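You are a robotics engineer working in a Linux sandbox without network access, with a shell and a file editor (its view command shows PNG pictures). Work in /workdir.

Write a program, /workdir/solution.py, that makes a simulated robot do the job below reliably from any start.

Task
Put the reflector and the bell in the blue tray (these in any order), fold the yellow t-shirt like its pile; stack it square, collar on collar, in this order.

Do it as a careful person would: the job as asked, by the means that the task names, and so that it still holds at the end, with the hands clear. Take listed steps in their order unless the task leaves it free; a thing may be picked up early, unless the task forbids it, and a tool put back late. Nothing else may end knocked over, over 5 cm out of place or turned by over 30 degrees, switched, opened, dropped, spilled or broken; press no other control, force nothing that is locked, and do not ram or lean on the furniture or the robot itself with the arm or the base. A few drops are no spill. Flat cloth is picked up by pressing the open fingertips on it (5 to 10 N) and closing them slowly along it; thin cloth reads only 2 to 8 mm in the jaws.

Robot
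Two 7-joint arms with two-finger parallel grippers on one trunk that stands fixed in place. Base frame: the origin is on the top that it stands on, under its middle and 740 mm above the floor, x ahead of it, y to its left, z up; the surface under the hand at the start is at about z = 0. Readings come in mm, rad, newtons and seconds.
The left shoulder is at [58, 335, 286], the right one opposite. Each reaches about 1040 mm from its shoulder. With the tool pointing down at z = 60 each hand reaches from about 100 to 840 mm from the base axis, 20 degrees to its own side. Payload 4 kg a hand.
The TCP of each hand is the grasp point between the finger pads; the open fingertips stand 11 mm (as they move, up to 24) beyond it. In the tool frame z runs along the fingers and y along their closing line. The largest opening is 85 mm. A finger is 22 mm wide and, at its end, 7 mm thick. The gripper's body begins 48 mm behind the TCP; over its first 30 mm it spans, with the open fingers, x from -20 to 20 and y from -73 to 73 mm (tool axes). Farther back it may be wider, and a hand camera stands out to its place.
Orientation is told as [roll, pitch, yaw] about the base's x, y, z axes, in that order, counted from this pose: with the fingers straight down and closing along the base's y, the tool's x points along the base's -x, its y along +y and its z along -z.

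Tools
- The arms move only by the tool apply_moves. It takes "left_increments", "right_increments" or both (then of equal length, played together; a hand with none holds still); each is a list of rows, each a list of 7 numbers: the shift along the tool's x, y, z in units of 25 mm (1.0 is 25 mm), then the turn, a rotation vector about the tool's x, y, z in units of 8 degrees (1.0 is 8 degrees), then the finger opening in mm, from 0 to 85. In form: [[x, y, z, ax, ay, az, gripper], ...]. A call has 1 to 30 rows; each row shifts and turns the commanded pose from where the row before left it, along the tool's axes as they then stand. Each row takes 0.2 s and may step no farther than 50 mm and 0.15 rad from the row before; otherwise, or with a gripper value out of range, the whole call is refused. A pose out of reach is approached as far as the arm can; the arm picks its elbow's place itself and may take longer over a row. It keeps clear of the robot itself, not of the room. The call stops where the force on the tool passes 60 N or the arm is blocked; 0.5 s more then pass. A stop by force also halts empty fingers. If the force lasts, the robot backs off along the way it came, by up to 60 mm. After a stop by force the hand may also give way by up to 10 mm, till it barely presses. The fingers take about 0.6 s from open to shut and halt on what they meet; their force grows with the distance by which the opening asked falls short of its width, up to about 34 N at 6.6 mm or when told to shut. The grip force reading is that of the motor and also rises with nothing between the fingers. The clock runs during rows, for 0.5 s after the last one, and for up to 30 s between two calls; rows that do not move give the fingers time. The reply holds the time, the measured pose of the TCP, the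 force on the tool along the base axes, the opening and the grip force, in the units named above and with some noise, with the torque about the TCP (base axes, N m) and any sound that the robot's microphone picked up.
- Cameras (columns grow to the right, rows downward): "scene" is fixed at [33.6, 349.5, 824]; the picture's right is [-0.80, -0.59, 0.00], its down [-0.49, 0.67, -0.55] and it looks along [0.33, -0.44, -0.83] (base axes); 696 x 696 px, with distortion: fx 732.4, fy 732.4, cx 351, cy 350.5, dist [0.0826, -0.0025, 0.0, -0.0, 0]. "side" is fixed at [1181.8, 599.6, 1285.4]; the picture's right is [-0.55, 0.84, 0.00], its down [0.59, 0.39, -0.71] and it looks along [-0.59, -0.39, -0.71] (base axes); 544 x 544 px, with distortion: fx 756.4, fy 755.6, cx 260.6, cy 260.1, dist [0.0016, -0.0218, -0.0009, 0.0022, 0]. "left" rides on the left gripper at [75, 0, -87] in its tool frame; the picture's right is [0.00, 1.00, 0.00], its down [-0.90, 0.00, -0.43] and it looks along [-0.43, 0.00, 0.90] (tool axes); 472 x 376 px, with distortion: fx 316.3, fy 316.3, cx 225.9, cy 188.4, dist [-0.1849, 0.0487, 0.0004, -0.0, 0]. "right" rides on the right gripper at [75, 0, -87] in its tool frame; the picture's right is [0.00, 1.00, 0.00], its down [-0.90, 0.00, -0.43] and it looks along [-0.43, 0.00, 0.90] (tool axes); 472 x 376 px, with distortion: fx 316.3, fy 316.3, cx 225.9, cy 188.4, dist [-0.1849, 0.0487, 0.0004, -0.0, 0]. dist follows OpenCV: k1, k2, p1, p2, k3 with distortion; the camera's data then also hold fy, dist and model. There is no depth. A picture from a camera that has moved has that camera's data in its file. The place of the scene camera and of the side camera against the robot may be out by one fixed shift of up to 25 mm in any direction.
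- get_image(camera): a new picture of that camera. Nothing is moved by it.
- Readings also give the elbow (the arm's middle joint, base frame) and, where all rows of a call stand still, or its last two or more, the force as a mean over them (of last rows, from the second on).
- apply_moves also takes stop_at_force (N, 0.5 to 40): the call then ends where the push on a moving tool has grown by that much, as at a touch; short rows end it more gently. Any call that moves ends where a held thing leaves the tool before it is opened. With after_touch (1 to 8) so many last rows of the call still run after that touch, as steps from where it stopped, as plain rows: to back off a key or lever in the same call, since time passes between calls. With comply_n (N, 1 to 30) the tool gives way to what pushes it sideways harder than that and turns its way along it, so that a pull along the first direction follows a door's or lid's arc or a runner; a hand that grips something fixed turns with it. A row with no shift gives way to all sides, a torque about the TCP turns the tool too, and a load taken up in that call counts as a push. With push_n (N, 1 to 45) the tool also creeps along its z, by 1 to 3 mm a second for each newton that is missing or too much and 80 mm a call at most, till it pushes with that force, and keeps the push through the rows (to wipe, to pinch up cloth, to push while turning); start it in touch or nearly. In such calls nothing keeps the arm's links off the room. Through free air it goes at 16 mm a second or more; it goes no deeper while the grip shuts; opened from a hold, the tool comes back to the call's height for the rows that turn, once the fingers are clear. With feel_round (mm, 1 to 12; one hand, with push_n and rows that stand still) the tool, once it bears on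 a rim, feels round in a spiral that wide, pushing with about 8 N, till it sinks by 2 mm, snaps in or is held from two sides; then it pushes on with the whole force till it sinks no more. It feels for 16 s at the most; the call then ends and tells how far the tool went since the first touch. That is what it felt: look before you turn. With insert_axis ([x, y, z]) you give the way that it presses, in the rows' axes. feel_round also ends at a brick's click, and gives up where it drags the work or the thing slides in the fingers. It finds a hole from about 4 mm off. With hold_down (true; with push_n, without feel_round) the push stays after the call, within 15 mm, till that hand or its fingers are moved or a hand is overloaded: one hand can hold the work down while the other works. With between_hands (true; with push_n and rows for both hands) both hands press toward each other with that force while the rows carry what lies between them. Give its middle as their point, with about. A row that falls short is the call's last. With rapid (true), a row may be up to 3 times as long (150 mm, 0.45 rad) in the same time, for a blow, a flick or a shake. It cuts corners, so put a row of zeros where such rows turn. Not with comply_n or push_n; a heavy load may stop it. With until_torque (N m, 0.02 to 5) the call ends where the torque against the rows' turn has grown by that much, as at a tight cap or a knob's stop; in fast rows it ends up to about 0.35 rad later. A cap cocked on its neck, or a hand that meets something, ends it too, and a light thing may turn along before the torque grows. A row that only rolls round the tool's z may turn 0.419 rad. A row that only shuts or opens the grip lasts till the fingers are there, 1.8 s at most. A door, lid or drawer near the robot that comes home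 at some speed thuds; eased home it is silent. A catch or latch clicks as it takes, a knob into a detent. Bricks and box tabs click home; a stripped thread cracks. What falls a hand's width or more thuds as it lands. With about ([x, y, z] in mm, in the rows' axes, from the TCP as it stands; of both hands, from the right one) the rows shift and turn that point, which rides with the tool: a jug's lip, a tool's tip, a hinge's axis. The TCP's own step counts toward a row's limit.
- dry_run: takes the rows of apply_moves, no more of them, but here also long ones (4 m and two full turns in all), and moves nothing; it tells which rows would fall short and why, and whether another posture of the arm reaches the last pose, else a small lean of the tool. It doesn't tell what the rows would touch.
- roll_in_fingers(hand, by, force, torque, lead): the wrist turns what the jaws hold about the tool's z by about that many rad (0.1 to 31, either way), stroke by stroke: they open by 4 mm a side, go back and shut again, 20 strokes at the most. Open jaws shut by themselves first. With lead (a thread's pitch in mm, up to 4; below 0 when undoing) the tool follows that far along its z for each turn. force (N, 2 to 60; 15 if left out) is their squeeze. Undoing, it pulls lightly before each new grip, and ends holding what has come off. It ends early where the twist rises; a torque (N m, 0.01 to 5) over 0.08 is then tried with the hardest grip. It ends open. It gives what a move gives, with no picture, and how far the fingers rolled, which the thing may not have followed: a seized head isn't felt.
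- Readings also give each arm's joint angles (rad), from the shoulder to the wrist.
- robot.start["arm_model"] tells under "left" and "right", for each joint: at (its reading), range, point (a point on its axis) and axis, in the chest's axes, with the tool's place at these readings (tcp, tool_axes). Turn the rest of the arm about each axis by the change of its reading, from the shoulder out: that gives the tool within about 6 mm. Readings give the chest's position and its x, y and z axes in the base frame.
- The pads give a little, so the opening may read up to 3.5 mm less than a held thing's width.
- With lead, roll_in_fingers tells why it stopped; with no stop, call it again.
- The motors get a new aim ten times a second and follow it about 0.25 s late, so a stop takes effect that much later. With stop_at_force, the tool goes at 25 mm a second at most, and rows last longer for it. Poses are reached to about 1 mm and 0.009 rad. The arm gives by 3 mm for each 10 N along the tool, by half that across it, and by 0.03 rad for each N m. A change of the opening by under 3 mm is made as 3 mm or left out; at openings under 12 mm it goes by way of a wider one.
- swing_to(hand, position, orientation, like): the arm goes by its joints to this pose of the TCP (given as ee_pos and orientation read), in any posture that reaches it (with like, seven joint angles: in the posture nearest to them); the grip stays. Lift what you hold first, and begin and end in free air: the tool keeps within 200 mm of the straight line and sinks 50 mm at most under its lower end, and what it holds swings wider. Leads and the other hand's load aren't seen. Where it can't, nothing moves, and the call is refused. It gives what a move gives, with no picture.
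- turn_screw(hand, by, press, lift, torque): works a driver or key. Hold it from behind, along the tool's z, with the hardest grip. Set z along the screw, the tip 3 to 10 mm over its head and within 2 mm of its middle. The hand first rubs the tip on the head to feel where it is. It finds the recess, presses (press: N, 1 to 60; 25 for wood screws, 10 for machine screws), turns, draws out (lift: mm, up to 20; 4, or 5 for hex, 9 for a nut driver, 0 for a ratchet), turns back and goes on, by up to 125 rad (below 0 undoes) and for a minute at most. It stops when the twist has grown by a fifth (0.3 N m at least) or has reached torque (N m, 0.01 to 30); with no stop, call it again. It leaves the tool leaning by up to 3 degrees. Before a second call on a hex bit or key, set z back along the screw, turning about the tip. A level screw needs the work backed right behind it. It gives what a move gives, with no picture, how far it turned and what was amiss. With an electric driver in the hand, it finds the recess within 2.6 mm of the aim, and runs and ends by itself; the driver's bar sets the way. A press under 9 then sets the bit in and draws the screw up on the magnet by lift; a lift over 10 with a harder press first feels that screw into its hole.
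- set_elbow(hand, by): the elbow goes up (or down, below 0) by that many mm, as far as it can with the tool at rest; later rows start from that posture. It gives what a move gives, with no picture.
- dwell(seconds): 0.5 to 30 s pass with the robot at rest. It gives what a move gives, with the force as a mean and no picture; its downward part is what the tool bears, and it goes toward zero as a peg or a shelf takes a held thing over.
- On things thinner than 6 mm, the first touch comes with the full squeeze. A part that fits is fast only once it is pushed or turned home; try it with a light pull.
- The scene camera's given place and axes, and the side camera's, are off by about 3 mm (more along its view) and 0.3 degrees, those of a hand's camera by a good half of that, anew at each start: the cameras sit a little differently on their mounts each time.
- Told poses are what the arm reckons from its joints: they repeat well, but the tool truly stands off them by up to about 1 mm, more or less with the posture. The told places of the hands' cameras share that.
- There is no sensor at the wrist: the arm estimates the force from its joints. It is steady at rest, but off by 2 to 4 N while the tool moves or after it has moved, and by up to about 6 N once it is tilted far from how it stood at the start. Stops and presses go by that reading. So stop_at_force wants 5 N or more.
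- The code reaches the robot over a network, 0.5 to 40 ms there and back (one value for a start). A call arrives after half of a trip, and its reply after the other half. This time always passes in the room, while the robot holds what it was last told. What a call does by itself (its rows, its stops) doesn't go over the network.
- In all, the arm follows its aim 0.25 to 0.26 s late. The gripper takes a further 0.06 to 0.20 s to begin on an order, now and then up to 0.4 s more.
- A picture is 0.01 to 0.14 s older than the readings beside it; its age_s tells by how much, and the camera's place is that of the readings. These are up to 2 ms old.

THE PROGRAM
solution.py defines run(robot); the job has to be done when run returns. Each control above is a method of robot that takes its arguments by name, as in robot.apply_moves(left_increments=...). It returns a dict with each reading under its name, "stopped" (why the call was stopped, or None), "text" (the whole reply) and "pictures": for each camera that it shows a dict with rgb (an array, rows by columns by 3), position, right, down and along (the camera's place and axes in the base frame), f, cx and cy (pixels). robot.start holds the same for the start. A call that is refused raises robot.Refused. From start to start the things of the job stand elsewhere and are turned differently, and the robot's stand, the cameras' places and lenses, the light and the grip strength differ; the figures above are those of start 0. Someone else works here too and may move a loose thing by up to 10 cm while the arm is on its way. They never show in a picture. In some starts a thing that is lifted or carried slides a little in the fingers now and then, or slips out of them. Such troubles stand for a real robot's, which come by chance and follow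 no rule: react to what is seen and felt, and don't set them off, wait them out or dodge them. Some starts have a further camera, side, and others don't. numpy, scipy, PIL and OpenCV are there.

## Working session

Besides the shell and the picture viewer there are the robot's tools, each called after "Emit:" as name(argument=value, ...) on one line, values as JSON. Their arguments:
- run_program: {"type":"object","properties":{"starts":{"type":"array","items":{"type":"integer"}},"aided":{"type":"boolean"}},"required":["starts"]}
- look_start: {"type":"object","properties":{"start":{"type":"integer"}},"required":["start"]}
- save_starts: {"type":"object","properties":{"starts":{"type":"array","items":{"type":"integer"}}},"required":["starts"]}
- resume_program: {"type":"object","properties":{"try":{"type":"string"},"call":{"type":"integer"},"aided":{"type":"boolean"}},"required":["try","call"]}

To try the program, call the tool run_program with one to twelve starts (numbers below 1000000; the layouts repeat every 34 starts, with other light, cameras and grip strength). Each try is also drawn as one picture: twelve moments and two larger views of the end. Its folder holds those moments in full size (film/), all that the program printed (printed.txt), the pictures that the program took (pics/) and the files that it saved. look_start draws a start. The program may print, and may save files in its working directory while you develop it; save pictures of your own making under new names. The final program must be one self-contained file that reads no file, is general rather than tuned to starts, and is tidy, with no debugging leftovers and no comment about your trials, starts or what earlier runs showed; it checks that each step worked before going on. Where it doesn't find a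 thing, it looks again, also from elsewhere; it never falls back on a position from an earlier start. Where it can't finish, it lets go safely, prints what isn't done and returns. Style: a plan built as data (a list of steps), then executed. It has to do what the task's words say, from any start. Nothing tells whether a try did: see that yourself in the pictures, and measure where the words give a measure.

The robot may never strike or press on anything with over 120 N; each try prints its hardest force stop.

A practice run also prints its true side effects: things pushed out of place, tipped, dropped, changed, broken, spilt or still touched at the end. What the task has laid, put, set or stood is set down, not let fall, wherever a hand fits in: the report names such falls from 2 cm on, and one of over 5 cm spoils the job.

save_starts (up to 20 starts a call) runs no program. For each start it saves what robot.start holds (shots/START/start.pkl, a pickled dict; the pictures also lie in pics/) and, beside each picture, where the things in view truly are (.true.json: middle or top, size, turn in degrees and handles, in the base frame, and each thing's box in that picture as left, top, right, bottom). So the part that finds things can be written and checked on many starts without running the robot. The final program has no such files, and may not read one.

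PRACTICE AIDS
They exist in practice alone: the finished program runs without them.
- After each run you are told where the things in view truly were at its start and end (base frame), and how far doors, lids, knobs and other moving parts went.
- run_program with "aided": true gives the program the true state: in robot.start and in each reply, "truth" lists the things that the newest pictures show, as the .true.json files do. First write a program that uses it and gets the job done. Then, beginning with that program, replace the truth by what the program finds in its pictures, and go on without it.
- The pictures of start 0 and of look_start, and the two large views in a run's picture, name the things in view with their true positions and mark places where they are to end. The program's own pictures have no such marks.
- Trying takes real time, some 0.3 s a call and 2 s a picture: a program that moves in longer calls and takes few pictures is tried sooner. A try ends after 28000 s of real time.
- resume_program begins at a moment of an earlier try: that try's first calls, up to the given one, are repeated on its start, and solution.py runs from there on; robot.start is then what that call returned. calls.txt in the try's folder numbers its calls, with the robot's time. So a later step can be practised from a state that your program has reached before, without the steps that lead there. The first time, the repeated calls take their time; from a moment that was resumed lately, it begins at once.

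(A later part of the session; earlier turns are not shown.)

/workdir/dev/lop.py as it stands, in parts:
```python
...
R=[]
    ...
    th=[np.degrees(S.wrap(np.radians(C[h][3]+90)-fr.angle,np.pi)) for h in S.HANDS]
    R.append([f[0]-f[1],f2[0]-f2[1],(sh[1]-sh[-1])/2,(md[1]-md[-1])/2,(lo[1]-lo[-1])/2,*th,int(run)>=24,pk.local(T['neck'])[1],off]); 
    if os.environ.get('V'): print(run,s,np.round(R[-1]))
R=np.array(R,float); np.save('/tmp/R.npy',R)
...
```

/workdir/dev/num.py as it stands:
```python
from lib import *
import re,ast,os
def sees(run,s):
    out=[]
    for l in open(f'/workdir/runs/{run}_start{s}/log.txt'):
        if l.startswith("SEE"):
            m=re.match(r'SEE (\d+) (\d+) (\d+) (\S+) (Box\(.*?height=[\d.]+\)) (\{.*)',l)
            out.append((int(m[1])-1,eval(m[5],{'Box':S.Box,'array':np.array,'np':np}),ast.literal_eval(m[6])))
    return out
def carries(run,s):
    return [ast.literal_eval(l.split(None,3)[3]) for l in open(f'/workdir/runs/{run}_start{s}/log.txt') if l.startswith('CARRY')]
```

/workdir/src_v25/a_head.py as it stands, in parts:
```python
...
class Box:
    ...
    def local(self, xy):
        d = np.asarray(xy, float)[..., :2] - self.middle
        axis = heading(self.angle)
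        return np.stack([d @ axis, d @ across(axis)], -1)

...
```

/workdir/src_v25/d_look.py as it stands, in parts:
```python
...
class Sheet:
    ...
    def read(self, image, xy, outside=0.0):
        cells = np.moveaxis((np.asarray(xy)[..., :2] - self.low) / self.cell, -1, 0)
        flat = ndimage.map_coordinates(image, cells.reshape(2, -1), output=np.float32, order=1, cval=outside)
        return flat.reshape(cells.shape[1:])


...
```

View /workdir/view/m.jpg

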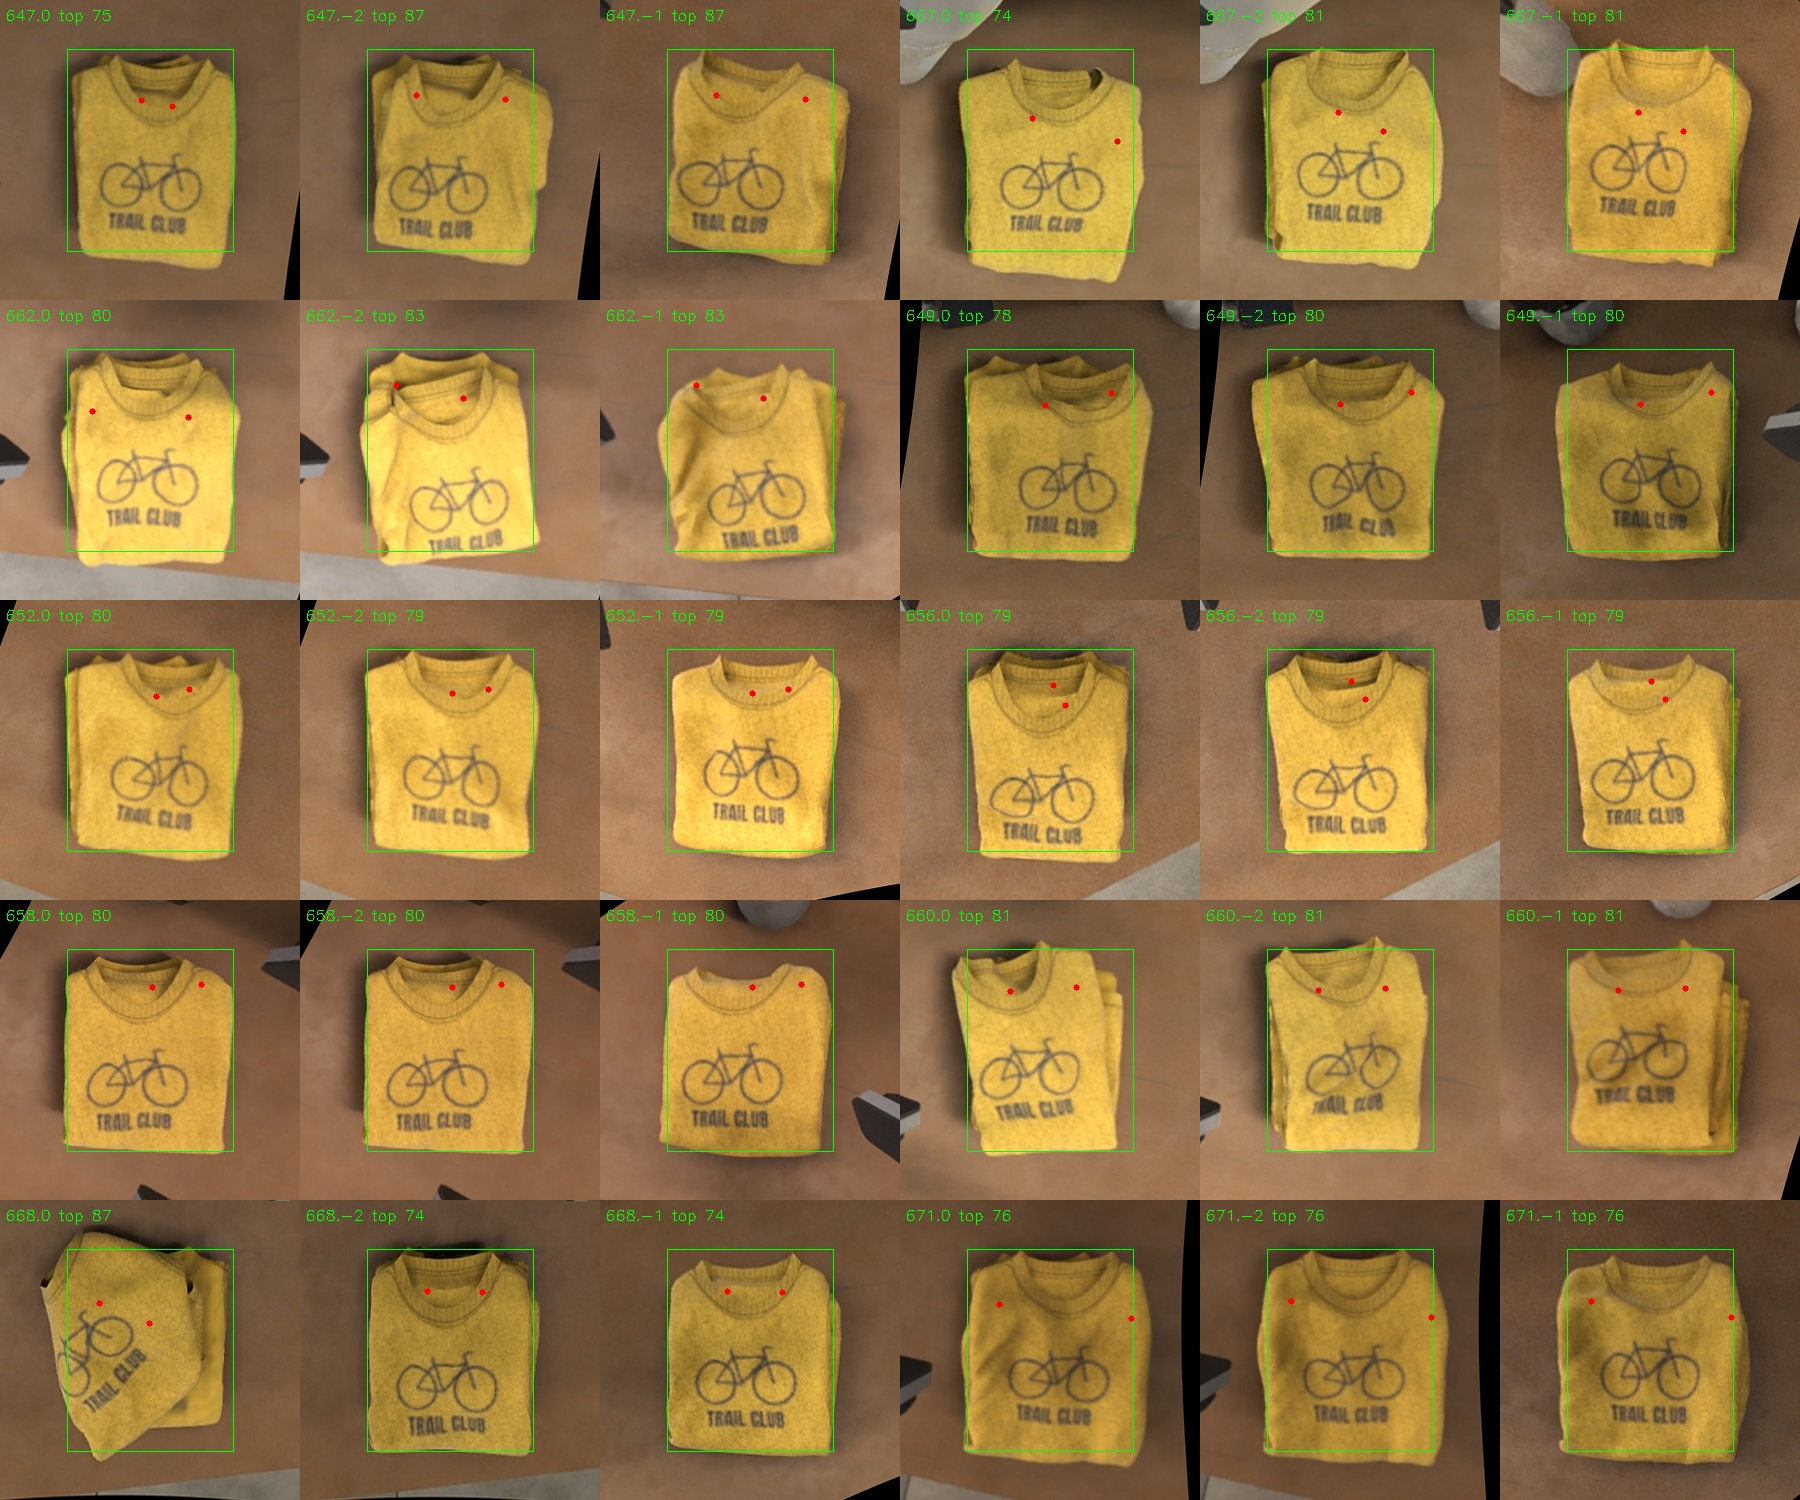

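```bash
cd /workdir/dev; export OMP_NUM_THREADS=1; python3 - <<'P'
s=open('lop.py').read()
s=s.replace("    if os.environ.get('V'): print(run,s,np.round(R[-1]))","""    cs=np.sort(p.local(np.array(F['corners']))[:,0]); endal=p.local(e.mean(0))[0]; cr=10 if int(run)<25 else 15
    if os.environ.get('V'): print(run,s,np.round(R[-1]),'len %.0f end %.0f nominal %.0f | neck %.0f fold %.0f truelen %.0f'%(pk.length,endal,-pk.length/2+32-cr,n[0]-103,cs[:2].mean()+114.5,n[0]-cs[:2].mean()))
    if (run,s)==('025','668'): R.pop()""").replace("int(run)>=24","abs(np.degrees(fr.middle[0]))<125*57.3")
open('lop.py','w').write(s)
P
V=1 python3 lop.py 022 023 024 025; SKIP=0 W=225 C=8 python3 rec.py 025 646 665
```

```text
022 477 [-16. -10.  -5.   0.  -1.  15.  30.   0.   6. -22.] len 229 end -84 nominal -92 | neck 20 fold 8 truelen 229
022 480 [ -2.  -4. -11.  -3.   6. -30.  -0.   1.  -7.  12.] len 222 end -74 nominal -89 | neck 12 fold 28 truelen 201
022 487 [ 20.  14.   8.   3.  -0. -15.  -0.   0.   7.  13.] len 234 end -79 nominal -95 | neck 16 fold 16 truelen 217
022 496 [ -2.  -0.  -5.  -4.   3. -30. -30.   1.  -8. -11.] len 232 end -77 nominal -94 | neck 26 fold 22 truelen 222
022 500 [16. 12. -3.  1.  5. 30. 30.  1.  1. 25.] len 214 end -75 nominal -85 | neck 7 fold 29 truelen 196
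022 508 [ -4.  -3.  -8.  -1.   3. -30.  -0.   1. -11. -26.] len 208 end -72 nominal -82 | neck 4 fold 19 truelen 202
022 513 [18. 14.  4.  2. -3. 15. 15.  1.  9.  8.] len 240 end -81 nominal -98 | neck 24 fold 17 truelen 224
022 519 [-11.  -8.  -7.  -2.   3. -30. -15.   0.  -2.   0.] len 225 end -76 nominal -90 | neck 15 fold 12 truelen 221
022 524 [  8.   5.  -1.   0.   4. -30. -15.   0.  -4.  -9.] len 235 end -81 nominal -95 | neck 23 fold 4 truelen 236
022 525 [ -1.  -3. -11.  -3.   8. -30. -15.   1.  -5.  16.] len 228 end -78 nominal -92 | neck 19 fold 17 truelen 220
022 531 [-12.  -9.  -5.  -0.   2. -30.   0.   1.  -1.   4.] len 230 end -79 nominal -93 | neck 16 fold 26 truelen 208
022 536 [  2.   4.   2.   0.  -2. -30. -15.   1.  -1.   5.] len 222 end -96 nominal -89 | neck -21 fold -3 truelen 199
023 546 [ 10.   7.   7.   4.  -0. -30.  15.   1.  12.  26.] len 230 end -92 nominal -93 | neck -1 fold 5 truelen 212
023 548 [-11.  -9.  -7.  -3.   1. -30.   0.   1. -14. -30.] len 225 end -90 nominal -90 | neck 4 fold 11 truelen 211
023 555 [18. 11.  3. -1. -0. -0. -0.  0.  8.  3.] len 233 end -91 nominal -94 | neck 4 fold 7 truelen 214
023 559 [ -4.  -2. -19. -10.   0. -15. -15.   1. -10.  -9.] len 217 end -86 nominal -86 | neck -11 fold 7 truelen 200
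023 585 [  2.   2.   4.   3.  -0. -15.  30.   0.  13. -10.] len 237 end -98 nominal -96 | neck 25 fold -0 truelen 243
023 587 [ 11.   8. -10.  -7.  -0. -30.  15.   0.  -1.   8.] len 244 end -98 nominal -100 | neck 19 fold -5 truelen 242
023 591 [  1.  -2. -11.  -6.   0. -15.  15.   1. -10.  -9.] len 213 end -98 nominal -84 | neck -22 fold -5 truelen 200
023 602 [ 13.   9.   0.   1.  -0. -15.  30.   1.   4.  10.] len 224 end -87 nominal -90 | neck 3 fold 8 truelen 213
023 604 [  6.   6.  -8.  -7.  -0. -15.  -0.   1.  -2.  -2.] len 211 end -97 nominal -83 | neck -26 fold 6 truelen 185
023 607 [-16. -12. -15.  -7.  -0.   0.  15.   0. -30. -58.] len 220 end -90 nominal -88 | neck -9 fold -1 truelen 210
024 614 [-11.  -8.  -2.  -1.  -0.  -0.  30.   1. -12. -33.] len 231 end -93 nominal -93 | neck 2 fold 2 truelen 217
024 616 [  6.   2. -17.  -8.  -0. -30.  -0.   1. -27. -26.] len 226 end -91 nominal -91 | neck 2 fold 7 truelen 212
024 617 [ -5.  -5.  -7.  -2.  -0. -15.  15.   0.   0. -26.] len 223 end -88 nominal -90 | neck 8 fold -2 truelen 227
024 620 [  3.   2.  -1.  -2.   0. -30.  15.   0.  -5. -20.] len 228 end -89 nominal -92 | neck 18 fold 11 truelen 225
024 625 [  1.   1.  -8.  -7.  -1. -15.  30.   1. -13. -17.] len 228 end -108 nominal -92 | neck -11 fold -21 truelen 227
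024 627 [  2.   2.  -6.  -4.   0. -30. -15.   1.  -1. -15.] len 230 end -92 nominal -93 | neck 2 fold 4 truelen 216
024 629 [  2.   2. -13.  -6.  -0. -15.  15.   0. -14. -36.] len 214 end -84 nominal -85 | neck -5 fold 9 truelen 204
024 632 [ -1.   1.  -1.  -3.  -0. -30.  -0.   1.  12.  24.] len 227 end -90 nominal -91 | neck 7 fold 0 truelen 224
024 636 [ -2.  -4. -17.  -6.  -0.   0.  30.   1.  -7. -20.] len 228 end -88 nominal -92 | neck 7 fold 7 truelen 217
024 638 [  5.   2. -13. -11.  -1. -30.  -0.   1.  -7.   0.] len 229 end -104 nominal -92 | neck -13 fold -4 truelen 209
024 644 [ -7.  -7. -11.  -4.  -0. -30.   0.   1.  -7. -22.] len 232 end -93 nominal -94 | neck 15 fold 5 truelen 228
024 645 [ -7.  -7.  -9.  -7.  -0. -30.  15.   1.  -3. -18.] len 230 end -92 nominal -93 | neck 2 fold -6 truelen 226
025 647 [ -6.  -2.  -4.  -2.   0. -15.  15.   0.   4.  -4.] len 214 end -91 nominal -90 | neck -9 fold -9 truelen 217
025 649 [  1.  -2.  -3.  -1.  -1. -15.  15.   1.  28.  31.] len 226 end -98 nominal -96 | neck -22 fold -4 truelen 199
025 652 [-1. -1. -1. -1. -0.  0.  0.  0. 17. 22.] len 221 end -93 nominal -93 | neck -8 fold 9 truelen 200
025 656 [-10.  -7.   1.  -1.  -0.   0.  30.   0.   0. -20.] len 232 end -95 nominal -99 | neck -13 fold 3 truelen 202
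025 658 [  1.  -2. -11.  -3.  -0.   0.   0.   1. -11. -17.] len 218 end -89 nominal -92 | neck -15 fold 6 truelen 196
025 660 [  2.   2.  -9.  -4.  -0. -30.  15.   0. -13. -67.] len 219 end -93 nominal -92 | neck -2 fold 6 truelen 210
025 662 [ -6.  -4.   1.  -2.   0. -15.  15.   0.  -3.  -7.] len 221 end -94 nominal -93 | neck -11 fold -8 truelen 215
025 667 [ -1.  -2.  -8.  -5.   1. -30.  15.   1.   2.   4.] len 239 end -111 nominal -102 | neck -7 fold -22 truelen 233
025 668 [   8.    6.   -7.   -6.   -0.   -0.   30.    1.  -10. -109.] len 221 end -90 nominal -93 | neck -13 fold 42 truelen 163
025 671 [ -7.  -7.  -2.   1.   0. -15.  15.   0.   7.   1.] len 217 end -92 nominal -92 | neck -4 fold -6 truelen 220
[0] [ 1.09 -7.56] loo 19.5 of 21.0
[1] [ 1.4  -7.02] loo 19.7 of 21.0
[0, 2] [ 0.82  1.03 -1.84] loo 18.8 of 21.0
[1, 2] [ 0.98  1.   -1.57] loo 19.1 of 21.0
[0, 3] [ 0.93  1.71 -2.83] loo 18.8 of 21.0
[0, 2, 3] [ 0.84  0.76  0.56 -1.79] loo 19.1 of 21.0
[0, 2, 4] [ 0.83  1.16  3.04 -2.74] loo 17.9 of 21.0
[0, 2, 7] [ 0.65  1.4  14.31 -8.38] loo 18.1 of 21.0
[0, 2, 6] [ 0.78  1.13 -0.26  0.81] loo 18.7 of 21.0
[0, 2, 5, 6] [ 0.77  1.12  0.07 -0.3   2.24] loo 19.3 of 21.0
[0, 2, 4, 7] [ 0.68  1.49  2.7  13.   -8.57] loo 17.3 of 21.0
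[0, 8] [ 0.62  1.28 -4.63] loo 14.2 of 21.0
[0, 8, 7] [  0.52   1.38  13.5  -12.55] loo 12.8 of 21.0
```

View /workdir/view/m.jpg

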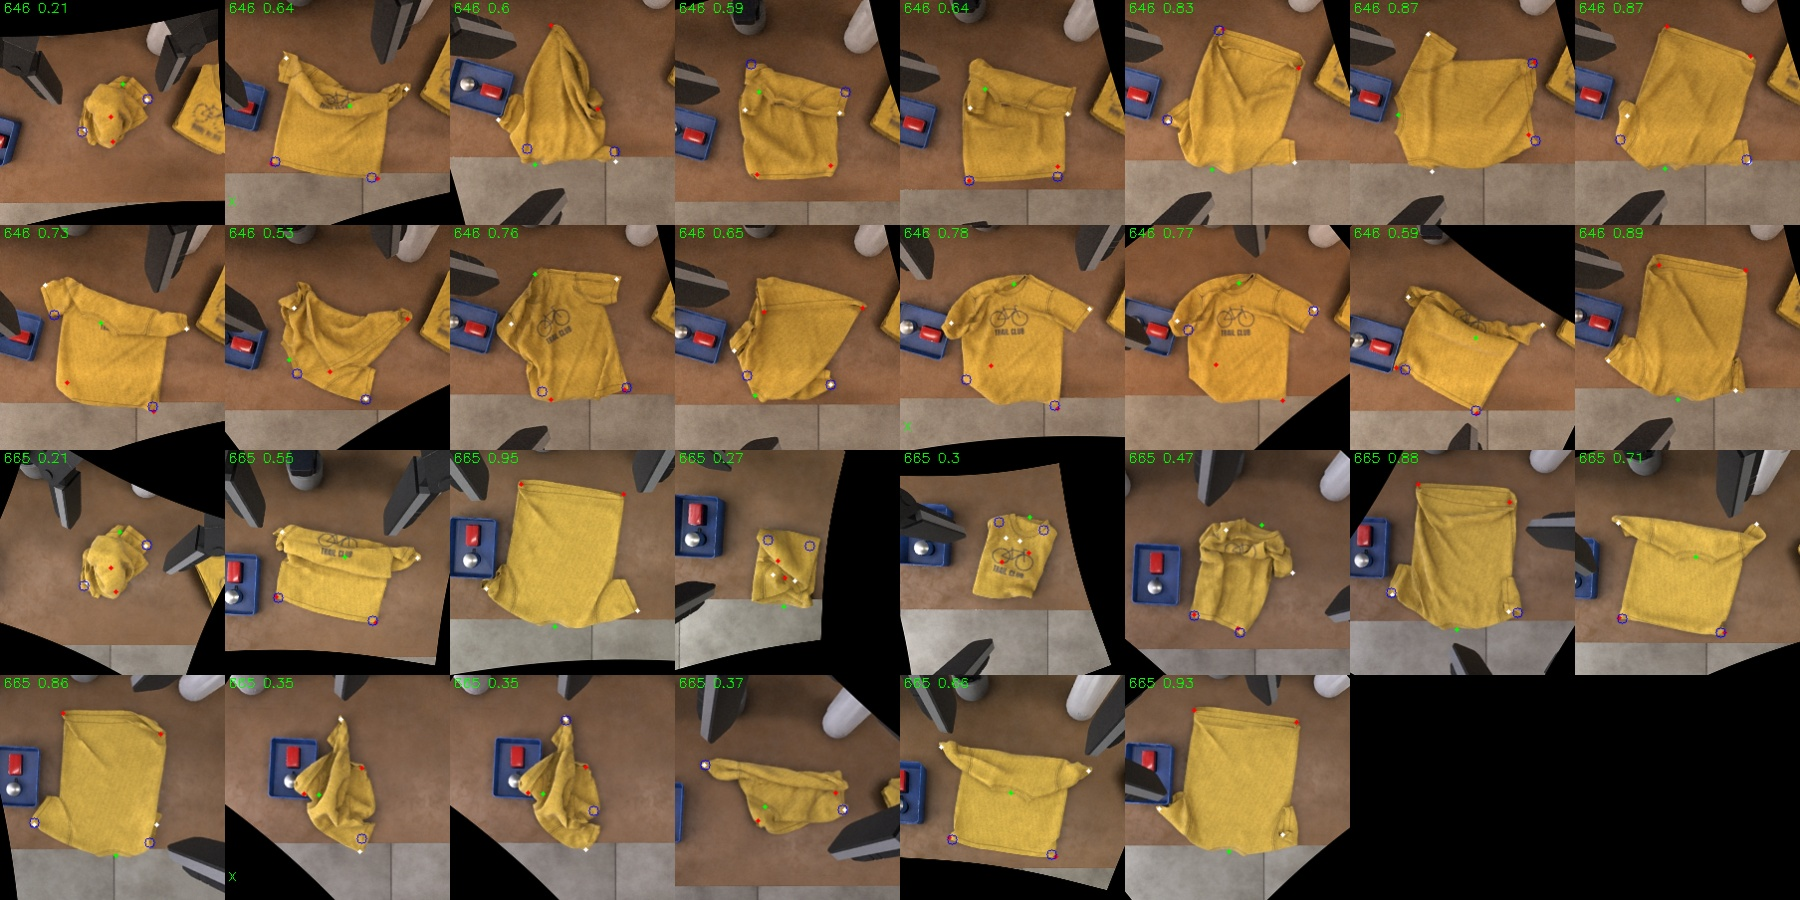

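```bash
cd /workdir; wc -l src/*.py; cat dev/build.sh; cat dev/ed.py; cat src/a_head.py
```

```text
   90 src/a_head.py
  242 src/b_arm.py
  196 src/c_move.py
  137 src/d_look.py
  158 src/e_find.py
  207 src/f_scene.py
  147 src/g_cloth.py
  212 src/h_fold.py
  406 src/i_steps.py
   57 src/j_plan.py
 1852 total
#!/bin/bash
# usage: build.sh extra.py [src files glob]
cd /workdir; out=solution.py; : > $out
for f in ${SRC:-src/*.py} "$@"; do cat $f >> $out; printf '\n\n' >> $out; done
python3 - <<'P'
s=open('/workdir/solution.py').read().rstrip()+'\n'; open('/workdir/solution.py','w').write(s); compile(s,'solution.py','exec'); print(len(s.splitlines()),'lines')
P
def sub(f,a,b):
    f='/workdir/src/'+f; s=open(f).read(); assert s.count(a)==1,(f,a,s.count(a)); open(f,'w').write(s.replace(a,b))
def between(f,a,b,new):
    f='/workdir/src/'+f; s=open(f).read(); i=s.index(a); j=s.index(b,i) if b else len(s); open(f,'w').write(s[:i]+new+s[j:])
"""Put the reflector and the bell in the tray, fold the t-shirt and stack it on its pile.

Lengths are in mm and angles in rad, in the robot's base frame. A hand's pose is the array
(x, y, z, yaw, lean_x, lean_y): the place of the shut fingertips, the turn about the vertical,
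and the angle by which the fingers point away from straight down, as a vector on the table.
"""
import contextlib
import itertools
from dataclasses import dataclass, field, replace

import cv2
import numpy as np
from scipy import ndimage
from scipy.optimize import least_squares
from scipy.spatial.transform import Rotation

HANDS = ("left", "right")
SIDE = {"left": 1.0, "right": -1.0}
OTHER = {"left": "right", "right": "left"}


class Setback(Exception):
    """A step did not go as planned; the scene has to be looked at again."""


class Rumpled(Setback):
    """The shirt has lost its shape and has to be spread out again."""


def unit(v):
    v = np.asarray(v, float)
    return v / np.maximum(np.linalg.norm(v, axis=-1, keepdims=True), 1e-9)


def heading(angle):
    return np.stack([np.cos(angle), np.sin(angle)], -1)


def bearing(v):
    v = np.asarray(v, float)
    return np.arctan2(v[..., 1], v[..., 0])


def across(v):
    """A vector on the table, turned left by a right angle."""
    v = np.asarray(v, float)
    return np.stack([-v[..., 1], v[..., 0]], -1)


def turned(vectors, angle):
    return np.cos(angle)[..., None] * vectors + np.sin(angle)[..., None] * across(vectors)


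def wrap(angle, period=2 * np.pi):
    return (angle + period / 2) % period - period / 2


def over(value):
    return np.maximum(value, 0.0)


def at_height(xy, z):
    return np.array([xy[0], xy[1], z], float)


@dataclass
class Box:
    """An upright box on the table: its length lies along the direction angle."""
    middle: np.ndarray
    angle: float
    length: float
    width: float
    height: float = 0.0

    def local(self, xy):
        d = np.asarray(xy, float)[..., :2] - self.middle
        axis = heading(self.angle)
        return np.stack([d @ axis, d @ across(axis)], -1)

    def point(self, along, aside=0.0):
        axis = heading(self.angle)
        return self.middle + np.multiply.outer(along, axis) + np.multiply.outer(aside, across(axis))

    def corners(self):
        return self.point(np.array([1, 1, -1, -1]) * self.length / 2, np.array([1, -1, -1, 1]) * self.width / 2)

    def distance(self, xy):
        """Distance from the outline; negative inside."""
        d = np.abs(self.local(xy)) - [self.length / 2, self.width / 2]
        return np.linalg.norm(over(d), axis=-1) + np.minimum(d.max(-1), 0)
```

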